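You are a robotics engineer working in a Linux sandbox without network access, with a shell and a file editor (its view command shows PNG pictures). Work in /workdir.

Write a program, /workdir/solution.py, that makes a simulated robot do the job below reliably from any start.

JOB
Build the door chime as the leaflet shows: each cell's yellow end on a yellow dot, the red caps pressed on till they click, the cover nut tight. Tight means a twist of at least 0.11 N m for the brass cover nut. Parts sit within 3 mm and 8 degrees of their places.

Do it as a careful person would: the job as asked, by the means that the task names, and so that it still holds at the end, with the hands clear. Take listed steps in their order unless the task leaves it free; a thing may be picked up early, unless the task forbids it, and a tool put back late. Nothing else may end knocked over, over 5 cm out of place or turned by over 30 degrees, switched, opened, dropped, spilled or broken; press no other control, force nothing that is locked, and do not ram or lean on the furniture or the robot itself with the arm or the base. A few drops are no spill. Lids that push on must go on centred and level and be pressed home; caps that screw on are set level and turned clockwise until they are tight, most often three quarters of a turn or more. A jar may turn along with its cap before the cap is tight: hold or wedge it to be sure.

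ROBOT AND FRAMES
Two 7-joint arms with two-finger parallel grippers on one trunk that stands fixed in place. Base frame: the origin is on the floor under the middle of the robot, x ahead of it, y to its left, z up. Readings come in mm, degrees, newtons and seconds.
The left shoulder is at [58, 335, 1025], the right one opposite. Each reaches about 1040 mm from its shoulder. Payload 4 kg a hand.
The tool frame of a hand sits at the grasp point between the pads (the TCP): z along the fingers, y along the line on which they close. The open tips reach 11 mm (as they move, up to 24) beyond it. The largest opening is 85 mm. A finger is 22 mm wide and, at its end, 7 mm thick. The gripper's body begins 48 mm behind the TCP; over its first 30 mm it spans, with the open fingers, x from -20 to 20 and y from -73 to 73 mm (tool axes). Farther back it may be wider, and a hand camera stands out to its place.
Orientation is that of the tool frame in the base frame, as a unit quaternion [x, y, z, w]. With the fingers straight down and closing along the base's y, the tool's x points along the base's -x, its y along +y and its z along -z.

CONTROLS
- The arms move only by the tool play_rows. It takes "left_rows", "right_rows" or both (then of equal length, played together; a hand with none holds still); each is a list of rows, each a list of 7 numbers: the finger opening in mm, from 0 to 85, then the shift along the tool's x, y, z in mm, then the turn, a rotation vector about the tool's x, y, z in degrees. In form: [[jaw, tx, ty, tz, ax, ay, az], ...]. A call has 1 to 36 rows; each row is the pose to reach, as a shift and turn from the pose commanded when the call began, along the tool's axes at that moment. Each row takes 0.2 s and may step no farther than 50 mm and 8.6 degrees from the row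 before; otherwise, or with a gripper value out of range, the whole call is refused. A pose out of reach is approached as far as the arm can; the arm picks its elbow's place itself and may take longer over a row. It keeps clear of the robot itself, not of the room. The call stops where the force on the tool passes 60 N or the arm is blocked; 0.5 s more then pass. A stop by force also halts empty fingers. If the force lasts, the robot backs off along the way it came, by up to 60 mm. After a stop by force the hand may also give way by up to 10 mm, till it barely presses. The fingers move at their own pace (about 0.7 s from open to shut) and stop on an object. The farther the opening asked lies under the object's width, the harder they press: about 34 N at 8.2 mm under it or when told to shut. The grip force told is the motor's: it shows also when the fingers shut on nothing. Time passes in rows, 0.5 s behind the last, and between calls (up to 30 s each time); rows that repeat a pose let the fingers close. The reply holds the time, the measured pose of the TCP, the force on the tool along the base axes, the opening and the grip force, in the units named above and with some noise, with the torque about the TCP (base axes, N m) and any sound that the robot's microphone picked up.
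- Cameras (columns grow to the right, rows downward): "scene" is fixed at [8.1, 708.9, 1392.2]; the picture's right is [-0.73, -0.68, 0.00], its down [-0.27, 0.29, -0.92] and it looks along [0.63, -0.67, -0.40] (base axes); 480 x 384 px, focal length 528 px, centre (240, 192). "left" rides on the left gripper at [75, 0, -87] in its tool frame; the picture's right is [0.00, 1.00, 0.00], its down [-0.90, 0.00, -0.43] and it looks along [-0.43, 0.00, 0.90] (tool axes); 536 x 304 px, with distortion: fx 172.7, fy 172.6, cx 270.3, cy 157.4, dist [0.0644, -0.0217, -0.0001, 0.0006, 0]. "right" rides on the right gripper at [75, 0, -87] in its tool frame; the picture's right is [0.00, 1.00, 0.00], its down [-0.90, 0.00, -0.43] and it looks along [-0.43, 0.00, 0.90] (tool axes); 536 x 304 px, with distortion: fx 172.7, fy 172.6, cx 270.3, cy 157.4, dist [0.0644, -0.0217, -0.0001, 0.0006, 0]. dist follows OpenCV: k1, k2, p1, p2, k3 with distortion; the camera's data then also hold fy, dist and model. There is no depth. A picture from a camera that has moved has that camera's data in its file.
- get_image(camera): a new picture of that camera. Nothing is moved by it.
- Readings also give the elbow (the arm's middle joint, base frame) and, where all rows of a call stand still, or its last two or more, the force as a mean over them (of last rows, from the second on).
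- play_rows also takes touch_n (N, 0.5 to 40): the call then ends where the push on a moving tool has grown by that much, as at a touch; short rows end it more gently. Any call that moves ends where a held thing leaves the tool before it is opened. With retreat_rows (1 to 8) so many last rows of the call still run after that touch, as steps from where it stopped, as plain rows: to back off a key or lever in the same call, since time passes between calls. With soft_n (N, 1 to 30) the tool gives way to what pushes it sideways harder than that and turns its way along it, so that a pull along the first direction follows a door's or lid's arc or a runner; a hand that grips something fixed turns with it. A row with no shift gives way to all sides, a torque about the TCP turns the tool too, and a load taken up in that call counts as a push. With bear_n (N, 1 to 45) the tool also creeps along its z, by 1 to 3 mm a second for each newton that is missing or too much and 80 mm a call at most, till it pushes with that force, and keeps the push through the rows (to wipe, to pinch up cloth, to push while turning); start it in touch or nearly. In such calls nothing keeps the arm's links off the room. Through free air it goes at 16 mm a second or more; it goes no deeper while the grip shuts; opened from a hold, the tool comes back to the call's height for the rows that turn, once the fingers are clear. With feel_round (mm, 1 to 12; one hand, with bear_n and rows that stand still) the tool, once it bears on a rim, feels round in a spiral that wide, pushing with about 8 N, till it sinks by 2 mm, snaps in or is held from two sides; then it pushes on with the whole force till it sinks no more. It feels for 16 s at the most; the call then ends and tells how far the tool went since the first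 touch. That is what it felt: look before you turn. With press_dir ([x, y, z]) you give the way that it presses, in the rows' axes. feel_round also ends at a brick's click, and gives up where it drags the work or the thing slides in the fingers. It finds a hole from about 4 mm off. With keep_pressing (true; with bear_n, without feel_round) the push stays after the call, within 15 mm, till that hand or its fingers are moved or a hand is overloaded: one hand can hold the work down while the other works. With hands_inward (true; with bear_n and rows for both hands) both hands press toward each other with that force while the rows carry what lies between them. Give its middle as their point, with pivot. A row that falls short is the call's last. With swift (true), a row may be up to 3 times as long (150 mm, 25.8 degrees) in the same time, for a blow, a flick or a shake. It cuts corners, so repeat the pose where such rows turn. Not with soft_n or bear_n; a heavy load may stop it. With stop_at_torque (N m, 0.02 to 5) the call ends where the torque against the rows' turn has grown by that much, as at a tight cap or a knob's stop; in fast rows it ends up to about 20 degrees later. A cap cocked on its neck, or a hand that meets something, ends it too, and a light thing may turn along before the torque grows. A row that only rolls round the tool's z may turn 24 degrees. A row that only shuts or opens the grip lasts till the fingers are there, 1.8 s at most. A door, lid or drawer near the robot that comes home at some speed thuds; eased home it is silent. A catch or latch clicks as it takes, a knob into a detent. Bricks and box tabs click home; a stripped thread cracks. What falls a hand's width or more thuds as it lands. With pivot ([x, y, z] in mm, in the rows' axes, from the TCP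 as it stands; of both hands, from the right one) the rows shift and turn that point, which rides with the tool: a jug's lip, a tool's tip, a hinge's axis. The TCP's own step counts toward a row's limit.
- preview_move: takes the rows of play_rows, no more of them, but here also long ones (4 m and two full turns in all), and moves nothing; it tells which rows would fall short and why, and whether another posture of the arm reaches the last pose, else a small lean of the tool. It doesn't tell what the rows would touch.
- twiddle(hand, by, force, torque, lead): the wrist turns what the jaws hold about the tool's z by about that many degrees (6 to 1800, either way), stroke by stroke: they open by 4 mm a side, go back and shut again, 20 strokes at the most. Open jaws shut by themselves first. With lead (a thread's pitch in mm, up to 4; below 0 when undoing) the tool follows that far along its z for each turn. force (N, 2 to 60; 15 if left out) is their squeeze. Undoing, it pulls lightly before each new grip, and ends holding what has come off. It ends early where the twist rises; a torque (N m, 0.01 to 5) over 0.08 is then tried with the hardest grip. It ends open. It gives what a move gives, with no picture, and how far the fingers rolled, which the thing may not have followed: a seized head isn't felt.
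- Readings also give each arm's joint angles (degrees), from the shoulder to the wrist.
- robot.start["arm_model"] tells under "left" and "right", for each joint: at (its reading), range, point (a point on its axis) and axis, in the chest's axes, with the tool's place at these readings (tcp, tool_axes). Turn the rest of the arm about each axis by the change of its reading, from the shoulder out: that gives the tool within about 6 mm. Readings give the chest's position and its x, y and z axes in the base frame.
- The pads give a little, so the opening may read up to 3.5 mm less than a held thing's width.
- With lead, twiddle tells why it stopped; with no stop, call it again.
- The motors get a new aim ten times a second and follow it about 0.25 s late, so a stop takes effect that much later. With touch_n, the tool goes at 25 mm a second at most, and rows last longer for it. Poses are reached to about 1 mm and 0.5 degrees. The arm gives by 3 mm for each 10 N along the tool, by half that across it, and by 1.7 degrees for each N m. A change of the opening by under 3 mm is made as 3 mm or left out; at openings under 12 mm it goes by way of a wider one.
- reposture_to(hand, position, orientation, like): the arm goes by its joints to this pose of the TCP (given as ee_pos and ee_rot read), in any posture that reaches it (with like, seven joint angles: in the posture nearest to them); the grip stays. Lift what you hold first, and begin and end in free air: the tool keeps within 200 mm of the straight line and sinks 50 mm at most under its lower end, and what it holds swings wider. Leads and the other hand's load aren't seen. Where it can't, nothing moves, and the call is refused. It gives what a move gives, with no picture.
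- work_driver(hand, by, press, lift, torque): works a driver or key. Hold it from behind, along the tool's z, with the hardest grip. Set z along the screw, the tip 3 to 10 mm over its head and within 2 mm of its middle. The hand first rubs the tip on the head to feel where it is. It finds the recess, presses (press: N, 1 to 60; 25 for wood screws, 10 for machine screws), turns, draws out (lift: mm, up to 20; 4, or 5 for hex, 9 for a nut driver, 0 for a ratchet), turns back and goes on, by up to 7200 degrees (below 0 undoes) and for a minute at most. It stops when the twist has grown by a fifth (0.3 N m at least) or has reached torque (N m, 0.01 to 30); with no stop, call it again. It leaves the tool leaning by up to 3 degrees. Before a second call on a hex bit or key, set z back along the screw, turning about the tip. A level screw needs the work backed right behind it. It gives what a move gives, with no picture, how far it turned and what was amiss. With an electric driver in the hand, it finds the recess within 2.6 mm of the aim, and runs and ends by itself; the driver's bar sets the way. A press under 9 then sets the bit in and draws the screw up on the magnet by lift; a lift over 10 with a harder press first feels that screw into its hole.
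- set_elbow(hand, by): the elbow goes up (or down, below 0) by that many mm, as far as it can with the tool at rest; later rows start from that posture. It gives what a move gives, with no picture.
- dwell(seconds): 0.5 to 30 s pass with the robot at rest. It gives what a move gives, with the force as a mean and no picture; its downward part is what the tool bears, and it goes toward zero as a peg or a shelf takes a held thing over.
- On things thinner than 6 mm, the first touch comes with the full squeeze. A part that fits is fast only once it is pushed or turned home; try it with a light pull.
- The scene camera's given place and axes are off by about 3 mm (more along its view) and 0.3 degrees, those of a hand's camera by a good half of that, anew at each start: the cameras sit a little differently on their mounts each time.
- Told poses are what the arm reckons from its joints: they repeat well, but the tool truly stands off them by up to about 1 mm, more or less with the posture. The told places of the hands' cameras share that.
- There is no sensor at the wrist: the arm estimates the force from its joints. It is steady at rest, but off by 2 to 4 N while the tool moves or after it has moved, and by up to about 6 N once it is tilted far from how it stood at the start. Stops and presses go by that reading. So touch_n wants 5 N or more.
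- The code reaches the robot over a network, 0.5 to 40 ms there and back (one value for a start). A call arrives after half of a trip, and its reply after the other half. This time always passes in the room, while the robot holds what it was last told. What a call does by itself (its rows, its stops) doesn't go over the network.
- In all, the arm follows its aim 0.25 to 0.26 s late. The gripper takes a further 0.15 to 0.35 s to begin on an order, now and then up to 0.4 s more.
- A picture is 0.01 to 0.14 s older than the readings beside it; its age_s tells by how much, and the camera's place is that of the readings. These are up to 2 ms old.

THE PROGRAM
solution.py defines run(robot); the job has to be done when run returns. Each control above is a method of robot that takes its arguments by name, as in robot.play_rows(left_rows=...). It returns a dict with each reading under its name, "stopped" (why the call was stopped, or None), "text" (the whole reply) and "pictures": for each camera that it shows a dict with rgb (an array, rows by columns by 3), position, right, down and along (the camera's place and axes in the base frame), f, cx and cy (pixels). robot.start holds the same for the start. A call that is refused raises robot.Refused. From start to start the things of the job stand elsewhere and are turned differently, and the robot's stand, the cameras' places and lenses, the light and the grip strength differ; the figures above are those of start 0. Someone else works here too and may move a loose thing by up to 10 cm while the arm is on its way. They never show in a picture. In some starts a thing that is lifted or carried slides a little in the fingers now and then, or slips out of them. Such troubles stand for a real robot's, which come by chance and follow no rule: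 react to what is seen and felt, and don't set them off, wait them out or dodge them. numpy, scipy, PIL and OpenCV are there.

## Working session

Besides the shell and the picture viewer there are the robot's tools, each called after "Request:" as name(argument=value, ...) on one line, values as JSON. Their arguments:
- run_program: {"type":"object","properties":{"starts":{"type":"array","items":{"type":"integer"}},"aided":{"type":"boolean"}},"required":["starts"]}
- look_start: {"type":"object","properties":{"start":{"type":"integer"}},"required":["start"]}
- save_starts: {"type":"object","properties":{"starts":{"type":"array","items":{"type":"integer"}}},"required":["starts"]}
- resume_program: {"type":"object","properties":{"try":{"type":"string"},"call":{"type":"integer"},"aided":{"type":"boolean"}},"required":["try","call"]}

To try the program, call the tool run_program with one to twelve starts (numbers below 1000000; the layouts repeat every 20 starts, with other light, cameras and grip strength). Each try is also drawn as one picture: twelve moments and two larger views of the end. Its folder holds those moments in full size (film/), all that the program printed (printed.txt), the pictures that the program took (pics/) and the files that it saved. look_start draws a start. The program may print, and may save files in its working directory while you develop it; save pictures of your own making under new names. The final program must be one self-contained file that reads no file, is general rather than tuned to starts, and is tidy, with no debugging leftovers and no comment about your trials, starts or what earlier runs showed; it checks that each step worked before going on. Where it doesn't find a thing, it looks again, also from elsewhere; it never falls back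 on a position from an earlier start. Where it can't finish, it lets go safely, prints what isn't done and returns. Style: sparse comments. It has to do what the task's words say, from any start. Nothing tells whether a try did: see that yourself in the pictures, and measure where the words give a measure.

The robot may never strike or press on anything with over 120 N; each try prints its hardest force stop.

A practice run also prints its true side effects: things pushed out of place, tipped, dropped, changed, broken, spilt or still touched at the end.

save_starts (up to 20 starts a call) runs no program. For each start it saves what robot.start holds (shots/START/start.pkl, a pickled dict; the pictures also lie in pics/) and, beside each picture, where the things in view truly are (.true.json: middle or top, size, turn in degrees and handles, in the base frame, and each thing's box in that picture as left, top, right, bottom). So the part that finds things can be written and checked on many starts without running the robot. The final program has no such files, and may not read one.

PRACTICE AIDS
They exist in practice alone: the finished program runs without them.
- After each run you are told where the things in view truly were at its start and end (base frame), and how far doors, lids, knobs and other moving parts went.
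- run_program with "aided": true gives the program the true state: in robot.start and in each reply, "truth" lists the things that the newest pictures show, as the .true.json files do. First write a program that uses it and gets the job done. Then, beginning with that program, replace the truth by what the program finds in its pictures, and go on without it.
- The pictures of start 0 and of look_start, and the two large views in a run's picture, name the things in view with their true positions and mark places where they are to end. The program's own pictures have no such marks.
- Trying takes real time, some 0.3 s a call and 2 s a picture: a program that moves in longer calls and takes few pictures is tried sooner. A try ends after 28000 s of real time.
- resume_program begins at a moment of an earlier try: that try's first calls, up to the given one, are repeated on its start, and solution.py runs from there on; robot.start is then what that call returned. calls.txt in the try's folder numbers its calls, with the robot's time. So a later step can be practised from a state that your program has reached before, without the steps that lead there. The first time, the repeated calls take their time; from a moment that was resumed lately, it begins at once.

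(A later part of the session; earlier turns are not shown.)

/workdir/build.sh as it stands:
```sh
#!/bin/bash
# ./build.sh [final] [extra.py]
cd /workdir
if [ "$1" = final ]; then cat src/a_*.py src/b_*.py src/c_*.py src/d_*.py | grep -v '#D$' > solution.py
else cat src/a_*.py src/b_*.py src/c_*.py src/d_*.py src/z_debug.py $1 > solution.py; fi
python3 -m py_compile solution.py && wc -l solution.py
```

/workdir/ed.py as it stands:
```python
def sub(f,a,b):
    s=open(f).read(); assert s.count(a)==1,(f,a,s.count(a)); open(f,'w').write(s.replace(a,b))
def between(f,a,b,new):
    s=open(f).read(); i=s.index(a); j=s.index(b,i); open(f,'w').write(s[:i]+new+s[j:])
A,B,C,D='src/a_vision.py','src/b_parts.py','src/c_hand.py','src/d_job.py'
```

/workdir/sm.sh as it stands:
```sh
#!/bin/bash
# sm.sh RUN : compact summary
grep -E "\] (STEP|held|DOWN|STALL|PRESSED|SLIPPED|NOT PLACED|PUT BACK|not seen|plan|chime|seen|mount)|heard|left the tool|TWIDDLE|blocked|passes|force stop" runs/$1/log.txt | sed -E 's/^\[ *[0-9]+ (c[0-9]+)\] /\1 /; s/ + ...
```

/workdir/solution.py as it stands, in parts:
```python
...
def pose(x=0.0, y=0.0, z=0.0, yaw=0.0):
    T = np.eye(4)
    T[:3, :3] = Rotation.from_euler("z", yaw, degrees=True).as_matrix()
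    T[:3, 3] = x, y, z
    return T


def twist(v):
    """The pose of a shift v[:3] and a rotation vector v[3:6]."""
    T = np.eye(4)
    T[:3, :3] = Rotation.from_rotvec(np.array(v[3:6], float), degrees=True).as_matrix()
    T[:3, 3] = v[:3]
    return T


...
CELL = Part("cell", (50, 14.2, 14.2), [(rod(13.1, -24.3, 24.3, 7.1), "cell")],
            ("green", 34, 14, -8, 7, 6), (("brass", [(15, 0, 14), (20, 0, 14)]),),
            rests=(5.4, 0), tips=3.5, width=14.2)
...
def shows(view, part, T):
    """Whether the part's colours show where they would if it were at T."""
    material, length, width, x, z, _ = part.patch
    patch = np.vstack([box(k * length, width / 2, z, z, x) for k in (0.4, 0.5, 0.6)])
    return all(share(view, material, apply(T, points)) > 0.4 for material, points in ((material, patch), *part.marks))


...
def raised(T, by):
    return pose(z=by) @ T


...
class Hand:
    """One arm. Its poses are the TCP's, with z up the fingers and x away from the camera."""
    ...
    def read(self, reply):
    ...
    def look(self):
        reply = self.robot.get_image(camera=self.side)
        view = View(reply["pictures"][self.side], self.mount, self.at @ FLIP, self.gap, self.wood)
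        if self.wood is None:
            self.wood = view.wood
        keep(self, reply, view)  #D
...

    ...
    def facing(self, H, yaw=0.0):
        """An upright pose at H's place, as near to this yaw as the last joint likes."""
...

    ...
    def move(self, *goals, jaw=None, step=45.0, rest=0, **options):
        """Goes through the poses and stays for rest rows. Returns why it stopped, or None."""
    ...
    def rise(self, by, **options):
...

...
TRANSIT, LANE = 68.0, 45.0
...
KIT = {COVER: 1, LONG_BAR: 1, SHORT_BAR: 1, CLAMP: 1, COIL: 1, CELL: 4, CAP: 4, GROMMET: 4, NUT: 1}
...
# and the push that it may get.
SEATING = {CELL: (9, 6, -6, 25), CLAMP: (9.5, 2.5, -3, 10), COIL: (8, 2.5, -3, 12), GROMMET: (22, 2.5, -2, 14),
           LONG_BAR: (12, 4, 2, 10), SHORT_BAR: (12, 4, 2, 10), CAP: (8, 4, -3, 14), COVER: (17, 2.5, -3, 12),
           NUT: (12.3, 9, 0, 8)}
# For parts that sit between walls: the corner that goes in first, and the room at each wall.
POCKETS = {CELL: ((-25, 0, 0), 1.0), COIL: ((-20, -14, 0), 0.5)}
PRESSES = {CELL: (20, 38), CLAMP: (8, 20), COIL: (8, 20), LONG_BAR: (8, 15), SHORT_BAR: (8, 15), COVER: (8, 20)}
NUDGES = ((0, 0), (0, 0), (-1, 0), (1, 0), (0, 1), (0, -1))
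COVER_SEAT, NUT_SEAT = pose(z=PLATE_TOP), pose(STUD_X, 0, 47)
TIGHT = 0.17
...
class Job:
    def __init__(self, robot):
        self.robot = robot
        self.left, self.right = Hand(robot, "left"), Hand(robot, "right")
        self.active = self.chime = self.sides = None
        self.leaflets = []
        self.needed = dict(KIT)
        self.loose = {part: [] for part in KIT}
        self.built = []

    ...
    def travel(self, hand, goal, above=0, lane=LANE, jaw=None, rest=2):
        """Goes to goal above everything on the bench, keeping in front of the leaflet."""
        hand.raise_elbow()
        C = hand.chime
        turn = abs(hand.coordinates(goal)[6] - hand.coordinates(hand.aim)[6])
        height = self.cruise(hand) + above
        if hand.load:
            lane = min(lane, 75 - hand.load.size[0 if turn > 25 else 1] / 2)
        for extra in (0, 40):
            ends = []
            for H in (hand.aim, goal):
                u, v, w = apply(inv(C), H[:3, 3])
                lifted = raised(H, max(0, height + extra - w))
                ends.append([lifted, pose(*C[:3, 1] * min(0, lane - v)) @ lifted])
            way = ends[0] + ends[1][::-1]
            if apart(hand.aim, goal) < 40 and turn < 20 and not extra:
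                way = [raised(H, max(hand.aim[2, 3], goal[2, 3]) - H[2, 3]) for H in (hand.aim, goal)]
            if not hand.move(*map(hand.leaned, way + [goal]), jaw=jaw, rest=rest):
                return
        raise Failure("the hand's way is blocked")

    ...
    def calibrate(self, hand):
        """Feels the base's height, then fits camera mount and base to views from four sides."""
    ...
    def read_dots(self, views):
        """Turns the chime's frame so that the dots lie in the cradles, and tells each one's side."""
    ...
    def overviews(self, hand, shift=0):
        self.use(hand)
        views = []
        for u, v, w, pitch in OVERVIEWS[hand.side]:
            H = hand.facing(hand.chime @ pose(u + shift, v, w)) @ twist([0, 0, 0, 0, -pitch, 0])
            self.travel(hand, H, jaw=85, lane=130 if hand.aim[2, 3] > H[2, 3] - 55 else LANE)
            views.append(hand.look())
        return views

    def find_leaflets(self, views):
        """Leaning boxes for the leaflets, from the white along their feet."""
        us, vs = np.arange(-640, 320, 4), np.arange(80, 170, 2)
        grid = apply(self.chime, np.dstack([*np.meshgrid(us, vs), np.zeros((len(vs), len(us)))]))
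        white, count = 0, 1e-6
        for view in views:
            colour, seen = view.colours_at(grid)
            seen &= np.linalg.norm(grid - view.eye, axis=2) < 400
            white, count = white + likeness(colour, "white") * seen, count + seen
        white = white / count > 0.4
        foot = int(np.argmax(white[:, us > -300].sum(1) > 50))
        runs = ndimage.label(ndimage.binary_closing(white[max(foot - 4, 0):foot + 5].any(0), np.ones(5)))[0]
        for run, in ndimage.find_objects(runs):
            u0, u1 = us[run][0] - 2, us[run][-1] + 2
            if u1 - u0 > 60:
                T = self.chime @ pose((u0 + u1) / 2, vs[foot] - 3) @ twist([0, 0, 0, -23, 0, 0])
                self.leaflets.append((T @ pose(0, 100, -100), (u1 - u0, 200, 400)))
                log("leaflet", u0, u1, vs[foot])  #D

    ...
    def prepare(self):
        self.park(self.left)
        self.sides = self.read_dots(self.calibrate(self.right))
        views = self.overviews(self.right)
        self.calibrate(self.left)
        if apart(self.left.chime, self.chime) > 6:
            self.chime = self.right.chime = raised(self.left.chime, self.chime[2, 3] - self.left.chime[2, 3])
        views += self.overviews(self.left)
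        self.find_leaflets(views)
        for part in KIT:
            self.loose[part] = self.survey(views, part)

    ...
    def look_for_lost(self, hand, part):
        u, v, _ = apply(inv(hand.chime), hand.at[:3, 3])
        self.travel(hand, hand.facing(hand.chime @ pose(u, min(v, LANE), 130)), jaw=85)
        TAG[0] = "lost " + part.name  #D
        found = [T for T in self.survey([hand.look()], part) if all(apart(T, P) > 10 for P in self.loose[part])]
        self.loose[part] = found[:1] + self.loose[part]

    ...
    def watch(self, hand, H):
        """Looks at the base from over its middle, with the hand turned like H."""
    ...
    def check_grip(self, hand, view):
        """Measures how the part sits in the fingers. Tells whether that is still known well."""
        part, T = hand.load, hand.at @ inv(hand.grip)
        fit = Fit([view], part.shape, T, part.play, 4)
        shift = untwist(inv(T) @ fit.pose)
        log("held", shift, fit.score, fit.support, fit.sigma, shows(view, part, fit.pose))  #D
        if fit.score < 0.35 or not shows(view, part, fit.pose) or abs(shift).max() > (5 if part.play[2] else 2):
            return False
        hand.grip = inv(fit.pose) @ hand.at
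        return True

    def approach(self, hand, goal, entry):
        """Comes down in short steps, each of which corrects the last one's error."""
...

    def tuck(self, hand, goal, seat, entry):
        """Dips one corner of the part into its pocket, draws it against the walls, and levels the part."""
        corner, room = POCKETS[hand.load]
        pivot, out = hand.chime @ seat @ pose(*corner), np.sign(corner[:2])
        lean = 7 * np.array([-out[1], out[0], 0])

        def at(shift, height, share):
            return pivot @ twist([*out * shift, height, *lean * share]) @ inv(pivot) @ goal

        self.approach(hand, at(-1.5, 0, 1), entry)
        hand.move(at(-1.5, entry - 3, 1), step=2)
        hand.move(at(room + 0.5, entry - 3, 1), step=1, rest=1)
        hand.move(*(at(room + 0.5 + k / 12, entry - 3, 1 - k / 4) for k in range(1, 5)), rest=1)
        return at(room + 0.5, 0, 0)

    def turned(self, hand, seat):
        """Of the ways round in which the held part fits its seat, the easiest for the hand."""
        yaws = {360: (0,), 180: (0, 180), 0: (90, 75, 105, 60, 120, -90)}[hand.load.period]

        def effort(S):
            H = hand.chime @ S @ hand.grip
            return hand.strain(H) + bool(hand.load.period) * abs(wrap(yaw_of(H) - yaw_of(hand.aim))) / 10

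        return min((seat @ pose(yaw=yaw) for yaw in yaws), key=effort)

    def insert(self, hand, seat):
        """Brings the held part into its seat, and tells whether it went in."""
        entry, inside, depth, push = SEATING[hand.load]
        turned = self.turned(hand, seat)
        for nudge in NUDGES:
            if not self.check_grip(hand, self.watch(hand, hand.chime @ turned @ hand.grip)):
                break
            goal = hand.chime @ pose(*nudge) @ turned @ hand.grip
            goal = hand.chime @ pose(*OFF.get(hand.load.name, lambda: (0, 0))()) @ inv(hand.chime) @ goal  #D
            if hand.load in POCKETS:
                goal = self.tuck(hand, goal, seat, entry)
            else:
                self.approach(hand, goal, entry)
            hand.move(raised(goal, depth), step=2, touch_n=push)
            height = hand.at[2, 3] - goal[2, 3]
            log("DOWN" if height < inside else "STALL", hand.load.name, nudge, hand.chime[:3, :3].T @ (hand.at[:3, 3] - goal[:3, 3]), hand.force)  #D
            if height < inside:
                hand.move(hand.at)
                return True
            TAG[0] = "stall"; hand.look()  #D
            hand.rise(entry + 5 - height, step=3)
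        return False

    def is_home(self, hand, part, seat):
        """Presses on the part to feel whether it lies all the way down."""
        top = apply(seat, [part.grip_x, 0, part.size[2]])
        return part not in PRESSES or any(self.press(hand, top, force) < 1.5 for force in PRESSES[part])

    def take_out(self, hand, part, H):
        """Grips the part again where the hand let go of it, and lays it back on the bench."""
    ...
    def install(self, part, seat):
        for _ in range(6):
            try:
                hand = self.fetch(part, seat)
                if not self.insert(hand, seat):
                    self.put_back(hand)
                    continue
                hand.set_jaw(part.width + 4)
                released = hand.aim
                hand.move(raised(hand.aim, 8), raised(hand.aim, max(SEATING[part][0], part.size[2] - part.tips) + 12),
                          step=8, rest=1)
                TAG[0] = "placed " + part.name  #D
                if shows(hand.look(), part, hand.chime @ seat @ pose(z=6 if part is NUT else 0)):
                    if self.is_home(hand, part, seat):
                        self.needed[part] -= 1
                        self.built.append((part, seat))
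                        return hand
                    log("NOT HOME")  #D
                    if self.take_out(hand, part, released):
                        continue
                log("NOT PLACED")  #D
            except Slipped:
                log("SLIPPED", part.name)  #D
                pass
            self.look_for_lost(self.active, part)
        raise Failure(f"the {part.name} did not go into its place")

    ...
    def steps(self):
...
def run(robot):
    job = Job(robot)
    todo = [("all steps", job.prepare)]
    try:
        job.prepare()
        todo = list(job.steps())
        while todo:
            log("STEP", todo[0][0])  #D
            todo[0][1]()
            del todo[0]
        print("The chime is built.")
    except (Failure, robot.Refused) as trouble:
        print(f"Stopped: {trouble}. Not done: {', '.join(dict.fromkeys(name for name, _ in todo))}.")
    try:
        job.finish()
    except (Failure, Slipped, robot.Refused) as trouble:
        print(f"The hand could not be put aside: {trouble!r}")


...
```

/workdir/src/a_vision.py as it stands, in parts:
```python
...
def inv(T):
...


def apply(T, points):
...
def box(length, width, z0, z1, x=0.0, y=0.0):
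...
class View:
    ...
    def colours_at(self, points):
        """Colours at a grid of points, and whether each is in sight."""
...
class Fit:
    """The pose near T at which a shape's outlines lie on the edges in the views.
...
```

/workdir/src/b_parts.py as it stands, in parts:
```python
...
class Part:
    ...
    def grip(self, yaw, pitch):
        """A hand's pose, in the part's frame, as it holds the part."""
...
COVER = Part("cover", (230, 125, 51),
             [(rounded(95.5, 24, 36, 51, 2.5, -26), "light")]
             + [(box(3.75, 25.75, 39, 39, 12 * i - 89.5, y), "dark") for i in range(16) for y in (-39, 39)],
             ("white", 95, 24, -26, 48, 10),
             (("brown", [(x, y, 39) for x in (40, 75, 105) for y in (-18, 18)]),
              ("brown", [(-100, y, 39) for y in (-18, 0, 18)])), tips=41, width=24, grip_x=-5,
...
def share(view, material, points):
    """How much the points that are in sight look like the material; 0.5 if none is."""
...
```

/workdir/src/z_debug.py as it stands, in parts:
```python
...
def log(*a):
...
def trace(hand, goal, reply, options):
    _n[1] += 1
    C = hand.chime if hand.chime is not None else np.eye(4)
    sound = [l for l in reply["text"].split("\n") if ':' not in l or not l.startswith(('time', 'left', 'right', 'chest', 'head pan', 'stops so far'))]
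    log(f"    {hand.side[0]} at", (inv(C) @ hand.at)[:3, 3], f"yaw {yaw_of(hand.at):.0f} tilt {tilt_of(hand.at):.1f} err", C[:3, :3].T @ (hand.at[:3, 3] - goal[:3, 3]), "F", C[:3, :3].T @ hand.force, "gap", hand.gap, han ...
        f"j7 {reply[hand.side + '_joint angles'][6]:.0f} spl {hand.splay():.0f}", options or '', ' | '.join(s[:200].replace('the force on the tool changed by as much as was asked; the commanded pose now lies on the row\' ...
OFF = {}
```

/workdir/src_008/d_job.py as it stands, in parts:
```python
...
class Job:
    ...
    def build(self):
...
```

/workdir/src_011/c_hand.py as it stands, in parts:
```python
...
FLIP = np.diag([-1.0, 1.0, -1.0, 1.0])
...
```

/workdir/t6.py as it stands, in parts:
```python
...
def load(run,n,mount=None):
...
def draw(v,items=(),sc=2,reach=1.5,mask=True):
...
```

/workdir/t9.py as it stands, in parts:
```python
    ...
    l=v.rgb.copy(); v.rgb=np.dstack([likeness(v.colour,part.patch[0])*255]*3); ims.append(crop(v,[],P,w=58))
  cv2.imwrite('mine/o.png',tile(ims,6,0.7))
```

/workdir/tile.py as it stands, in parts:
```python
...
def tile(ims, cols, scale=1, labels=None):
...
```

```bash
cd /workdir; ./sm.sh 012_start12 130 | awk '/c362/{f=1} f' | grep -v chime | head -40; grep -E "view.*(stall|offer grommet|lost|placed grommet)" runs/012_start12/log.txt | awk '{printf "%s:%s:%s%s ", $(NF-4), $(NF-2),$(NF-1),$NF}' | cut -c1-1500;  grep -E "view.*offer cover" runs/012_start11/log.txt | head -2
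```

```text
c362 STALL grommet (-1, 0) [-0.21 1.32 15.2 ] [ 2.1 -1.7 3.4]
c367 held [ 0.09 0.03 0 0 0 0. ] 1.0 13 [0.18 0.23 0 0. 0 0. ] True
c372 STALL grommet (1, 0) [-0.29 0.46 15.7 ] [ 0.6 -0.7 1.9]
c376 held [-0.03 0.05 0 0 0 0 ] 1.0 13 [0.17 0.23 0 0. 0 0. ] True
c381 STALL grommet (0, 1) [ 0.39 0.2 15.2 ] [ 1.1 -1.3 2.6]
c385 held [ 0.22 0.02 0 0 0 0 ] 1.0 13 [0.17 0.23 0 0. 0 0. ] True
c390 STALL grommet (0, -1) [ 0.02 0.54 11. ] [0.5 0.2 1.2]
c392 PUT BACK grommet
c396 plan grommet left 0.08 [-152.47 -71.41 0 ] [ 0 0. 25.5 0 0. 0 ]
c398 seen [-9.8 0.04 0 0 0. -0.34] [0.7692307692307693]
c398 plan grommet left 0.08 [-147.86 -80.06 0 ] [ 0 0. 25.5 0 0. 0 ]
c400 seen [ 0.47 -0.12 0 0. 0 -0.34] [0.88]
c406 held [ 0.45 -0.02 0 0. 0 0 ] 0.85 11 [0.2 0.25 0 0. 0 0. ] True
c411 DOWN grommet (0, 0) [ 0.69 -0.41 -1.6 ] [-1.3 0 1.4]
c415 NOT PLACED
c417 plan grommet left 1.07 [-377.25 -132.76 0 ] [ 0 0. 25.5 0 0. 30. ]
c419 seen [ 0.71 -0.78 0 0 0 0. ] [1.0]
c425 held [ 0.06 0.04 0 0 0 0 ] 0.92 12 [0.23 0.25 0 0. 0 0. ] True
c430 DOWN grommet (0, 0) [ 0.16 0.37 -2.6 ] [0.8 0.7 1.4]
c434 STEP grommets
c434 plan grommet left 120.07 [-28.56 -56.31 0 ] [ 0 0. 25.5 0 0. 0 ]
c436 seen [-11.68 5.52 0 0 0 0 ] [0.7692307692307693]
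c436 plan grommet left 84.2 [-27.96 -69.21 0 ] [ -5.21 1.4 27.36 -1.7 -12.93 -14.94]
c438 seen [ 0.83 -0.64 0 0 0 0. ] [1.0]
c442 plan grommet left 84.7 [-27.78 -68.18 0 ] [ -4.68 2.7 27.36 -3.4 -12.7 -29.87]
c444 seen [ 0.11 -0.43 0 0. 0 0 ] [0.8846153846153846]
c448 plan grommet left 84.7 [-27.46 -67.88 0 ] [ -4.68 2.7 27.36 -3.4 -12.7 -29.87]
c450 seen [ 0.06 0.05 0 0. 0 0 ] [0.9230769230769231]
c454 plan grommet left 84.7 [-27.53 -67.85 0 ] [ -4.68 2.7 27.36 -3.4 -12.7 -29.87]
c456 seen [-0.47 -0.07 0 0. 0 0 ] [0.8461538461538461]
c460 plan grommet left 84.7 [-27.25 -68.23 0 ] [ -4.68 2.7 27.36 -3.4 -12.7 -29.87]
c463 seen [ 0.13 0.09 0 0. 0 0 ] [0.8846153846153846]
c467 plan grommet left 84.7 [-27.39 -68.16 0 ] [ -4.68 2.7 27.36 -3.4 -12.7 -29.87]
c470 seen [ 0.02 0.16 0 0. 0 0 ] [0.8461538461538461]
c474 plan grommet left 84.7 [-27.54 -68.22 0 ] [ -4.68 2.7 27.36 -3.4 -12.7 -29.87]
c477 seen [ 0.14 -0.23 0 0. 0 0 ] [0.8846153846153846]
c481 plan grommet left 84.7 [-27.41 -67.99 0 ] [ -4.68 2.7 27.36 -3.4 -12.7 -29.87]
c484 seen [-0.07 0.15 0 0 0 0 ] [0.9615384615384616]
c488 plan grommet left 84.7 [-27.51 -68.12 0 ] [ -4.68 2.7 27.36 -3.4 -12.7 -29.87]
c491 seen [ 0.11 -0.45 0 0. 0 0 ] [0.8846153846153846]
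c177]:36:rightstall c191]:39:rightstall c205]:42:rightstall c219]:45:rightstall c233]:48:rightstall c247]:51:rightstall view:right:lostcoil view:left:offergrommet view:left:placedgrommet view:left:offergrommet c324]:64:leftstall view:left:offergrommet view:left:offergrommet c345]:68:leftstall view:left:offergrommet c354]:70:leftstall view:left:offergrommet c363]:72:leftstall view:left:offergrommet c373]:74:leftstall view:left:offergrommet c382]:76:leftstall view:left:offergrommet c391]:78:leftstall view:left:offergrommet view:left:placedgrommet view:left:lostgrommet view:left:offergrommet view:left:placedgrommet 
[1490 c603]   view 116 right offer cover
[1523 c617]   view 119 right offer cover
```

```bash
cd /workdir && cat > t20.py <<'E'
from t9 import *
ims=[]
for run,n in [('012_start12',k) for k in (63,64,65,68,69,70,71,78,82,83)]+[('012_start11',116)]:
    v=load(run,n); im=draw(v,[],2,mask=False)[100:500,336:736] if n<100 else cv2.resize(draw(v,[],2,mask=False),(705,400))[:,150:550]; cv2.putText(im,str(n)+v.d['tag'],(5,20),0,.6,(0,255,255),2) if im.flags['C_CONTIGUOUS'] else None; ims.append(np.ascontiguousarray(im))
cv2.imwrite('mine/o.png',tile(ims,4,1.0,[63,64,65,68,69,70,71,78,82,83,116]))
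v=load('012_start11',116); T=v.tool@FLIP@inv(COVER.grip(0,0)); f=Fit([v],COVER.shape,T,COVER.play,4)
material, length, width, x, z, _ = COVER.patch
patch = np.vstack([box(k * length, width / 2, z, z, x) for k in (0.4, 0.5, 0.6)])
for m,p in ((material,patch),*COVER.marks):
    c,s=v.colours_at(apply(f.pose,p)[None]); print(m,share(v,m,apply(f.pose,p)),s.sum(),c[s][:4])
E
python3 t20.py
```

```text
white 0.8092806339263916 12 [[1.4  1.74 2.88]
 [1.36 1.7  2.81]
 [0.6  0.73 1.07]
 [0.84 1.04 1.69]]
brown 0.9770640730857849 1 [[0.63 0.5  0.41]]
brown 0.06462881714105606 3 [[0.83 0.77 1.03]
 [0.84 0.74 0.85]
 [0.76 0.65 0.65]]
```

View /workdir/mine/o.png

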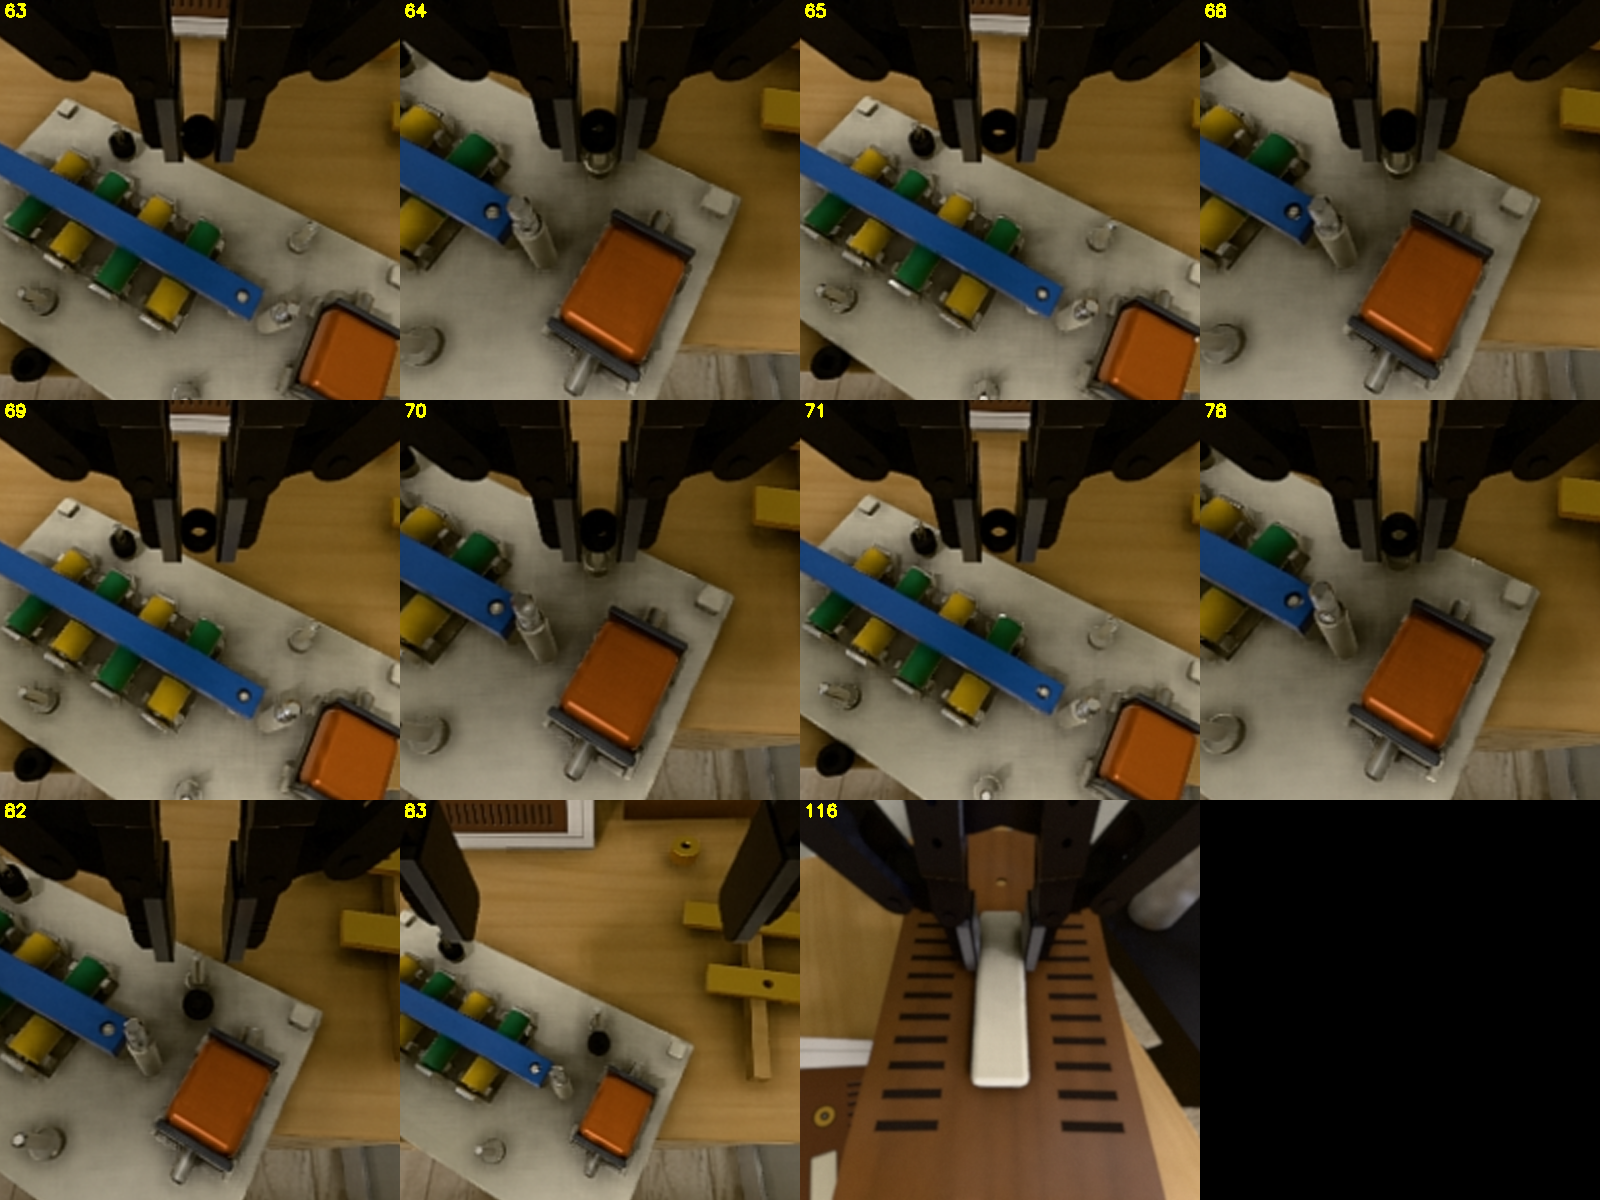

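```bash
cd /workdir && python3 - <<'E'
from ed import *
between(D,'# For parts that sit between walls','PRESSES =','')
between(D,'    def tuck(self','    def turned(self','''    def tuck(self, hand, goal, seat):
        """Dips a cell's flat end into its cradle, draws it against the wall there and levels the cell."""
        end = hand.chime @ seat @ pose(-CELL.size[0] / 2)

        def at(shift, height, lean):
            return end @ twist([-shift, 0, height, 0, -lean, 0]) @ inv(end) @ goal

        self.approach(hand, at(-2, 0, 7), 9)
        hand.move(at(-2, 6, 7), step=2)
        if hand.at[2, 3] - at(-2, 6, 7)[2, 3] > 1.3:
            return None
        hand.move(at(1, 6, 7), at(1.3, 6.2, 3.5), at(1.6, 6.4, 0), at(2, 3, 0), step=1.2)
        return at(2, 0, 0)

    def lower(self, hand, goal):
        """Lowers the part, working it past an edge in small circles. Tells whether it went in."""
        _, inside, depth, push = SEATING[hand.load]
        k = np.arange(1, 25)
        circles = np.interp(k, [0, 4, 20, 24], [0, 1, 1.8, 0]) * np.exp(1j * k * np.pi / 4)
        for again in range(3):
            if again:
                hand.move(*(pose(c.real, c.imag, height - 1.5 - n / 10) @ goal @ pose(yaw=0.5 * abs(c) * np.sin(2 * n))
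                            for n, c in zip(k, circles)))
            hand.move(raised(goal, depth), step=2, touch_n=push)
            height = hand.at[2, 3] - goal[2, 3]
            log("DOWN" if height < inside else "STALL", hand.load.name, again, hand.chime[:3, :3].T @ (hand.at[:3, 3] - goal[:3, 3]), hand.force)  #D
            if height < inside:
                hand.move(hand.at)
                return True
        return False

''')
between(D,'    def insert(self','    def is_home(self','''    def insert(self, hand, seat):
        """Brings the held part into its seat, and tells whether it went in."""
        entry = SEATING[hand.load][0]
        seat = self.turned(hand, seat)
        for _ in range(3):
            if not self.check_grip(hand, self.watch(hand, hand.chime @ seat @ hand.grip)):
                break
            goal = hand.chime @ seat @ hand.grip
            goal = hand.chime @ pose(*OFF.get(hand.load.name, lambda: (0, 0))()) @ inv(hand.chime) @ goal  #D
            if hand.load is CELL:
                # Its cradle grips it, so once it is in there it cannot be lifted without the base.
                tucked = self.tuck(hand, goal, seat)
                if tucked is not None:
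                    hand.move(raised(tucked, -6), step=2, touch_n=25)
                    log("DOWN cell", hand.chime[:3, :3].T @ (hand.at[:3, 3] - tucked[:3, 3]), hand.force)  #D
                    hand.move(hand.at)
                    return True
            else:
                self.approach(hand, goal, entry)
                if self.lower(hand, goal):
                    return True
            TAG[0] = "stall"; hand.look()  #D
            hand.rise(entry + 5 + goal[2, 3] - hand.aim[2, 3], step=3)
        return False

''')
sub(D,'NUDGES = ((0, 0), (0, 0), (-1, 0), (1, 0), (0, 1), (0, -1))\n','')
sub(D,'COIL: (8, 2.5, -3, 12)','COIL: (8, 2.5, -3, 8)')
sub(D,'''                    if self.take_out(hand, part, released):''','''                    if part is CELL:
                        break
                    if self.take_out(hand, part, released):''')
sub(D,'''        if fit.score < 0.35 or not shows(view, part, fit.pose) or abs(shift).max() > (5 if part.play[2] else 2):
            return False''','''        seen = fit.support > 100 or fit.score > 0.3 and shows(view, part, fit.pose)
        if not seen or abs(shift).max() > (5 if part.period else 2):
            return False''')
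sub(D,'''        C = hand.chime
        turn =''','''        C = hand.chime if self.bench is None else self.bench
        turn =''')
sub(D,'self.active = self.chime = self.sides = None','self.active = self.chime = self.bench = self.sides = None')
sub(D,'''        self.sides = self.read_dots(self.calibrate(self.right))
''','''        self.sides = self.read_dots(self.calibrate(self.right))
        self.bench = self.chime
''')
sub(D,'hand.facing(hand.chime @ pose(u + shift, v, w))','hand.facing(self.bench @ pose(u + shift, v, w))')
sub(D,'grid = apply(self.chime, np.dstack','grid = apply(self.bench, np.dstack')
sub(D,'T = self.chime @ pose((u0 + u1) / 2','T = self.bench @ pose((u0 + u1) / 2')
sub(D,'''apply(inv(hand.chime), hand.at[:3, 3])
        self.travel(hand, hand.facing(hand.chime @ pose(u, min(v, LANE), 130)), jaw=85)''','''apply(inv(self.bench), hand.at[:3, 3])
        self.travel(hand, hand.facing(self.bench @ pose(u, min(v, LANE), 130)), jaw=85)''')
sub(D,'''            if not hand.move(*map(hand.leaned, way + [goal]), jaw=jaw, rest=rest):''','''            care = {"touch_n": 15} if extra else {}
            if not hand.move(*map(hand.leaned, way + [goal]), jaw=jaw, rest=rest, **care):''')
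sub(D,'''            log("STEP", todo[0][0])  #D''','''            log("STEP", todo[0][0]); dump(job, len(todo))  #D''')
sub(D,'''        job.prepare()
        todo = list(job.steps())
''','''        left = restore(job) or job.prepare()  #D
        job.prepare() if 0 else None
        todo = list(job.steps())
        todo = todo[-(left or 99):]  #D
''')
s=open(D).read().replace('''        left = restore(job) or job.prepare()  #D
        job.prepare() if 0 else None
''','''        left = restore(job)  #D
        if not left:  #D
            job.prepare()  #F
''')
open(D,'w').write(s)
open('src/z_debug.py','a').write('''
STATE = None
import io, base64, zlib
class _P(pickle.Pickler):
    def persistent_id(self, o):
        if isinstance(o, Part): return o.name
        if o is _robot[0]: return 'robot'
        if o is Hand: return 'Hand'
class _U(pickle.Unpickler):
    def persistent_load(self, n): return _robot[0] if n == 'robot' else Hand if n == 'Hand' else next(p for p in KIT if p.name == n)
_robot = [None]
def dump(job, left):
    _robot[0] = job.robot
    d = {k: v for k, v in vars(job).items() if k not in ('left', 'right', 'active', 'robot')}
    f = io.BytesIO(); _P(f).dump((left, d, vars(job.left), vars(job.right), job.active and job.active.side, list(_n)))
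    open(f'state{_n[1]}.bin', 'wb').write(f.getvalue())
def restore(job):
    if STATE is None: return 0
    _robot[0] = job.robot
    left, d, l, r, a, n = _U(io.BytesIO(zlib.decompress(base64.b64decode(STATE)))).load()
    vars(job).update(d); vars(job.left).update(l); vars(job.right).update(r); job.active = a and getattr(job, a); _n[:] = n
    return left
_read0, _init0 = Hand.read, Hand.__init__
def _init(self, robot, side):
    if STATE is None: return _init0(self, robot, side)
    self.robot = robot
Hand.__init__ = _init
''')
open('build.sh','w').write('''#!/bin/bash
# ./build.sh [final] [extra.py]
cd /workdir
if [ "$1" = final ]; then cat src/a_*.py src/b_*.py src/c_*.py src/d_*.py | grep -v '#D$' | sed -E 's/^    (.*)  #F$/\\1/' > solution.py
else cat src/a_*.py src/b_*.py src/c_*.py src/d_*.py src/z_debug.py $@ > solution.py; fi
python3 -m py_compile solution.py && wc -l solution.py
''')
open('res.sh','w').write('''#!/bin/bash
# res.sh RUN CALL [extra.py] : dev build that resumes with runs/RUN/stateCALL.bin (then resume_program(try=RUN, call=CALL))
cd /workdir
python3 -c "import base64,zlib;print('STATE =',base64.b64encode(zlib.compress(open('runs/$1/state$2.bin','rb').read())))" > xs.py
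./build.sh xs.py $3
''')
E
chmod +x res.sh; ./build.sh; tail -3 runs/012_start12/calls.txt | cut -c1-100; tail -1 runs/012_start12/log.txt | cut -c1-40; head -3 runs/012_start12/calls.txt | cut -c1-100
```

```text
1247 solution.py
509 647.7 s play_rows
510 648.5 s set_elbow
511 652.2 s play_rows
[1258 c511]     l at [-315.56 -325.34  2
1 2.0 s play_rows
2 3.7 s play_rows
3 3.7 s get_image
```

Request:
run_program(starts=[0,6,7,10,12,17])

```text
start 0: the program ran to its end; ended at 832 s after 511 calls; force stops 0; side effects: none; picture: runs/017_start0/film.png
truly, at the start (base frame, mm): rubber grommet middle [520.0, 269.0, 910.0], turned 10.0 degrees; green chime cell middle [626.0, 267.0, 917.0], turned -90.0 degrees; rubber grommet middle [568.0, 309.0, 910.0], turned -64.0 degrees; green chime cell middle [626.0, 222.0, 917.0], turned -90.0 degrees; rubber grommet middle [483.0, 90.0, 910.0], turned 18.0 degrees; green chime cell middle [626.0, 177.0, 917.0], turned -90.0 degrees; rubber grommet middle [481.0, 35.0, 910.0], turned 32.0 degrees; green chime cell middle [626.0, 132.0, 917.0], turned -90.0 degrees; long tone bar middle [592.0, -294.0, 919.0], turned -103.0 degrees; short tone bar middle [542.0, -283.0, 919.0], turned -103.0 degrees; blue cell clamp middle [495.0, -272.0, 921.0], turned -103.0 degrees; striker coil middle [663.0, -235.0, 920.0], turned -175.0 degrees; brown chime cover middle [783.0, -275.0, 930.0], turned -90.0 degrees; red push cap middle [690.0, 348.0, 911.0], turned -69.0 degrees; red push cap middle [466.0, -29.0, 911.0], turned 54.0 degrees; red push cap middle [496.0, 203.0, 911.0], turned 36.0 degrees
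truly, at the end (base frame, mm): green chime cell middle [575.0, -16.0, 923.0], turned -89.0 degrees; rubber grommet middle [531.0, -72.0, 924.0], turned -76.0 degrees; green chime cell middle [577.0, -43.0, 923.0], turned -89.0 degrees; rubber grommet middle [621.0, -87.0, 924.0], turned 23.0 degrees; green chime cell middle [575.0, 39.0, 925.0], turned -89.0 degrees; green chime cell middle [576.0, 12.0, 923.0], turned 91.0 degrees; long tone bar middle [621.0, -31.0, 931.0], turned -89.0 degrees; short tone bar middle [530.0, -32.0, 931.0], turned -89.0 degrees; blue cell clamp middle [575.0, -2.0, 936.0], turned -89.0 degrees; striker coil middle [577.0, -122.0, 928.0], turned 91.0 degrees; brown chime cover middle [797.0, -275.0, 930.0], turned -88.0 degrees; red push cap middle [531.0, -72.0, 939.0], turned 33.0 degrees; red push cap middle [622.0, -87.0, 939.0], turned 29.0 degrees; red push cap middle [530.0, 8.0, 939.0], turned 30.0 degrees; brass cover nut middle [679.0, -305.0, 912.0], turned 33.0 degrees; brass latch bolt middle [518.0, 390.0, 919.0], turned -90.0 degrees
Stopped: the cover did not go into its place. Not done: cover, nut.

start 6: the program ran to its end; ended at 730 s after 478 calls; force stops 0; side effects: none; picture: runs/017_start6/film.png
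truly, at the start (base frame, mm): rubber grommet middle [325.0, 128.0, 910.0], turned 131.0 degrees; green chime cell middle [453.0, 317.0, 917.0], turned -84.0 degrees; rubber grommet middle [333.0, -96.0, 910.0], turned -36.0 degrees; green chime cell middle [458.0, 272.0, 917.0], turned -84.0 degrees; rubber grommet middle [603.0, 379.0, 910.0], turned 51.0 degrees; green chime cell middle [463.0, 227.0, 917.0], turned -84.0 degrees; rubber grommet middle [344.0, 342.0, 910.0], turned 20.0 degrees; green chime cell middle [468.0, 183.0, 917.0], turned -84.0 degrees; long tone bar middle [477.0, -242.0, 919.0], turned -88.0 degrees; short tone bar middle [426.0, -244.0, 919.0], turned -88.0 degrees; blue cell clamp middle [378.0, -246.0, 921.0], turned -88.0 degrees; striker coil middle [520.0, -225.0, 920.0], turned 0.0 degrees; brown chime cover middle [620.0, -217.0, 930.0], turned -86.0 degrees; red push cap middle [358.0, 408.0, 911.0], turned -149.0 degrees; red push cap middle [342.0, 184.0, 911.0], turned 159.0 degrees; red push cap middle [429.0, 378.0, 911.0], turned 84.0 degrees
truly, at the end (base frame, mm): brown chime cover middle [424.0, 14.0, 938.0], turned -89.0 degrees; brass cover nut middle [331.0, -51.0, 912.0], turned 23.0 degrees; brass latch bolt middle [368.0, 440.0, 919.0], turned -90.0 degrees; steel thumb nut middle [368.0, 499.0, 912.0], turned -90.0 degrees; steel thumb nut middle [368.0, 555.0, 912.0], turned -90.0 degrees; bar rest middle [427.0, -244.0, 911.0], turned -88.0 degrees; black lock cover middle [453.0, 490.0, 920.0], turned -90.0 degrees; cell rest middle [460.0, 250.0, 909.0], turned -84.0 degrees; key safe door middle [423.0, 704.0, 934.0], turned -90.0 degrees; guide book drawer middle [452.0, 550.0, 787.0], slid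 to 0.0 (shut 0.0, open 275.0); chime back plate middle [424.0, 15.0, 935.0], turned -89.0 degrees; key safe leaflet middle [617.0, 735.0, 1038.0], turned -90.0 degrees
truly, parts that move: guide book drawer slides from 0 (shut) to 275 (open) mm: 0 at the start, 0 to 0 on the way, 0 at the end
Stopped: no cover could be found and picked up. Not done: cover, nut.

start 7: the program ran to its end; ended at 924 s after 577 calls; force stops 0; side effects: none; picture: runs/017_start7/film.png
truly, at the start (base frame, mm): rubber grommet middle [680.0, 399.0, 910.0], turned 91.0 degrees; green chime cell middle [576.0, 318.0, 917.0], turned -90.0 degrees; rubber grommet middle [609.0, 371.0, 910.0], turned 14.0 degrees; green chime cell middle [576.0, 273.0, 917.0], turned -90.0 degrees; rubber grommet middle [428.0, 1.0, 910.0], turned 174.0 degrees; green chime cell middle [576.0, 228.0, 917.0], turned -90.0 degrees; rubber grommet middle [527.0, 368.0, 910.0], turned -160.0 degrees; green chime cell middle [576.0, 183.0, 917.0], turned -90.0 degrees; long tone bar middle [543.0, -215.0, 919.0], turned -96.0 degrees; short tone bar middle [492.0, -210.0, 919.0], turned -96.0 degrees; blue cell clamp middle [444.0, -205.0, 921.0], turned -96.0 degrees; striker coil middle [600.0, -275.0, 920.0], turned -5.0 degrees; brown chime cover middle [733.0, -225.0, 930.0], turned -90.0 degrees; red push cap middle [507.0, 245.0, 911.0], turned 133.0 degrees; red push cap middle [437.0, 285.0, 911.0], turned 131.0 degrees; red push cap middle [620.0, 429.0, 911.0], turned 155.0 degrees
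truly, at the end (base frame, mm): green chime cell middle [526.0, 5.0, 923.0], turned 89.0 degrees; green chime cell middle [526.0, 33.0, 923.0], turned -90.0 degrees; green chime cell middle [526.0, 61.0, 923.0], turned 89.0 degrees; rubber grommet middle [570.0, -38.0, 924.0], turned -170.0 degrees; green chime cell middle [526.0, 90.0, 923.0], turned -91.0 degrees; long tone bar middle [570.0, 18.0, 931.0], turned -90.0 degrees; short tone bar middle [480.0, 18.0, 931.0], turned -90.0 degrees; blue cell clamp middle [525.0, 48.0, 935.0], turned -91.0 degrees; striker coil middle [525.0, -72.0, 928.0], turned 90.0 degrees; brown chime cover middle [733.0, -225.0, 930.0], turned -90.0 degrees; red push cap middle [507.0, 250.0, 911.0], turned 125.0 degrees; red push cap middle [437.0, 285.0, 911.0], turned 131.0 degrees; red push cap middle [620.0, 429.0, 911.0], turned 155.0 degrees; red push cap middle [570.0, 74.0, 939.0], turned -21.0 degrees; brass cover nut middle [606.0, -134.0, 912.0], turned -152.0 degrees; brass latch bolt middle [468.0, 440.0, 919.0], turned -90.0 degrees
Stopped: the cap did not go into its place. Not done: caps, cover, nut.

start 10: the program ran to its end; ended at 612 s after 403 calls; force stops 1, the hardest at 61 N; side effects: none; picture: runs/017_start10/film.png
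truly, at the start (base frame, mm): rubber grommet middle [500.0, 172.0, 910.0], turned 26.0 degrees; green chime cell middle [564.0, 295.0, 917.0], turned -86.0 degrees; rubber grommet middle [660.0, 356.0, 910.0], turned -59.0 degrees; green chime cell middle [567.0, 250.0, 917.0], turned -86.0 degrees; rubber grommet middle [452.0, 318.0, 910.0], turned -78.0 degrees; green chime cell middle [571.0, 205.0, 917.0], turned -86.0 degrees; rubber grommet middle [507.0, 307.0, 910.0], turned 108.0 degrees; green chime cell middle [574.0, 160.0, 917.0], turned -86.0 degrees; long tone bar middle [547.0, -270.0, 919.0], turned -86.0 degrees; short tone bar middle [496.0, -274.0, 919.0], turned -86.0 degrees; blue cell clamp middle [448.0, -277.0, 921.0], turned -86.0 degrees; striker coil middle [619.0, -249.0, 920.0], turned 35.0 degrees; brown chime cover middle [733.0, -275.0, 930.0], turned -90.0 degrees; red push cap middle [484.0, 266.0, 911.0], turned 41.0 degrees; red push cap middle [426.0, 67.0, 911.0], turned 76.0 degrees; red push cap middle [652.0, 314.0, 911.0], turned -161.0 degrees
truly, at the end (base frame, mm): green chime cell middle [525.0, -47.0, 923.0], turned 90.0 degrees; green chime cell middle [525.0, 37.0, 923.0], turned -90.0 degrees; green chime cell middle [525.0, 9.0, 923.0], turned 90.0 degrees; rubber grommet middle [570.0, -91.0, 924.0], turned 113.0 degrees; green chime cell middle [525.0, -19.0, 923.0], turned -90.0 degrees; long tone bar middle [570.0, -35.0, 931.0], turned -90.0 degrees; short tone bar middle [479.0, -34.0, 931.0], turned -90.0 degrees; blue cell clamp middle [525.0, -4.0, 935.0], turned -90.0 degrees; striker coil middle [525.0, -125.0, 928.0], turned 90.0 degrees; brown chime cover middle [733.0, -275.0, 930.0],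 turned -90.0 degrees; red push cap middle [480.0, 6.0, 939.0], turned 41.0 degrees; red push cap middle [570.0, 22.0, 939.0], turned 77.0 degrees; red push cap middle [652.0, 314.0, 911.0], turned -159.0 degrees; red push cap middle [570.0, -90.0, 939.0], turned -156.0 degrees; brass cover nut middle [604.0, -364.0, 912.0], turned 51.0 degrees; brass latch bolt middle [468.0, 390.0, 919.0], turned -90.0 degrees
Stopped: the chime's base went out of sight. Not done: caps, cover, nut.

start 12: the program ran to its end; ended at 589 s after 396 calls; force stops 0; side effects: none; picture: runs/017_start12/film.png
truly, at the start (base frame, mm): rubber grommet middle [510.0, 382.0, 910.0], turned 59.0 degrees; green chime cell middle [562.0, 323.0, 917.0], turned -89.0 degrees; rubber grommet middle [472.0, 188.0, 910.0], turned -156.0 degrees; green chime cell middle [563.0, 278.0, 917.0], turned -89.0 degrees; rubber grommet middle [454.0, 156.0, 910.0], turned -84.0 degrees; green chime cell middle [563.0, 233.0, 917.0], turned -89.0 degrees; rubber grommet middle [414.0, 40.0, 910.0], turned -147.0 degrees; green chime cell middle [564.0, 188.0, 917.0], turned -89.0 degrees; long tone bar middle [535.0, -240.0, 919.0], turned -98.0 degrees; short tone bar middle [485.0, -233.0, 919.0], turned -98.0 degrees; blue cell clamp middle [437.0, -226.0, 921.0], turned -98.0 degrees; striker coil middle [606.0, -226.0, 920.0], turned 97.0 degrees; brown chime cover middle [727.0, -222.0, 930.0], turned -90.0 degrees; red push cap middle [442.0, 388.0, 911.0], turned -111.0 degrees; red push cap middle [702.0, 403.0, 911.0], turned 135.0 degrees; red push cap middle [438.0, 101.0, 911.0], turned 179.0 degrees
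truly, at the end (base frame, mm): green chime cell middle [524.0, 7.0, 923.0], turned 90.0 degrees; rubber grommet middle [569.0, -36.0, 924.0], turned -157.0 degrees; green chime cell middle [524.0, 35.0, 923.0], turned -90.0 degrees; green chime cell middle [523.0, 91.0, 923.0], turned -89.0 degrees; green chime cell middle [524.0, 62.0, 923.0], turned 91.0 degrees; long tone bar middle [568.0, 19.0, 931.0], turned -90.0 degrees; short tone bar middle [478.0, 19.0, 931.0], turned -89.0 degrees; blue cell clamp middle [523.0, 49.0, 935.0], turned -90.0 degrees; striker coil middle [524.0, -71.0, 928.0], turned 91.0 degrees; brown chime cover middle [727.0, -222.0, 930.0], turned -90.0 degrees; red push cap middle [478.0, 59.0, 939.0], turned -143.0 degrees; red push cap middle [702.0, 403.0, 911.0], turned 135.0 degrees; red push cap middle [569.0, -37.0, 939.0], turned 180.0 degrees; red push cap middle [568.0, 75.0, 939.0], turned -19.0 degrees; brass cover nut middle [616.0, -155.0, 912.0], turned 58.0 degrees; brass latch bolt middle [468.0, 440.0, 919.0], turned -90.0 degrees
Stopped: row 1 steps farther than a row can; nothing moved. Not done: caps, cover, nut.

start 17: the program ran to its end; ended at 853 s after 463 calls; force stops 0; side effects: none; picture: runs/017_start17/film.png
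truly, at the start (base frame, mm): rubber grommet middle [615.0, 393.0, 910.0], turned -141.0 degrees; green chime cell middle [496.0, 299.0, 917.0], turned -72.0 degrees; rubber grommet middle [423.0, 188.0, 910.0], turned 92.0 degrees; green chime cell middle [510.0, 256.0, 917.0], turned -72.0 degrees; rubber grommet middle [556.0, 350.0, 910.0], turned -165.0 degrees; green chime cell middle [524.0, 214.0, 917.0], turned -72.0 degrees; rubber grommet middle [436.0, 125.0, 910.0], turned -105.0 degrees; green chime cell middle [539.0, 171.0, 917.0], turned -72.0 degrees; long tone bar middle [553.0, -235.0, 919.0], turned -90.0 degrees; short tone bar middle [502.0, -235.0, 919.0], turned -90.0 degrees; blue cell clamp middle [454.0, -235.0, 921.0], turned -90.0 degrees; striker coil middle [614.0, -171.0, 920.0], turned -81.0 degrees; brown chime cover middle [735.0, -228.0, 930.0], turned -89.0 degrees; red push cap middle [454.0, 378.0, 911.0], turned 80.0 degrees; red push cap middle [428.0, 305.0, 911.0], turned 146.0 degrees; red push cap middle [519.0, 382.0, 911.0], turned -67.0 degrees
truly, at the end (base frame, mm): green chime cell middle [527.0, 59.0, 923.0], turned 90.0 degrees; green chime cell middle [527.0, 87.0, 923.0], turned -90.0 degrees; green chime cell middle [527.0, 31.0, 923.0], turned -89.0 degrees; long tone bar middle [572.0, 16.0, 931.0], turned -89.0 degrees; short tone bar middle [481.0, 15.0, 931.0], turned -90.0 degrees; blue cell clamp middle [527.0, 46.0, 935.0], turned -90.0 degrees; striker coil middle [528.0, -74.0, 928.0], turned -90.0 degrees; brown chime cover middle [527.0, 16.0, 938.0], turned -90.0 degrees; red push cap middle [482.0, -25.0, 939.0], turned 51.0 degrees; red push cap middle [572.0, -40.0, 939.0], turned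 131.0 degrees; red push cap middle [481.0, 55.0, 939.0], turned -98.0 degrees; brass cover nut middle [527.0, -42.0, 959.0], turned -43.0 degrees; brass latch bolt middle [468.0, 440.0, 919.0], turned -90.0 degrees; steel thumb nut middle [468.0, 499.0, 912.0], turned -90.0 degrees; bar rest middle [503.0, -235.0, 911.0], turned -90.0 degrees; black lock cover middle [553.0, 490.0, 920.0], turned -90.0 degrees
The chime is built.
```

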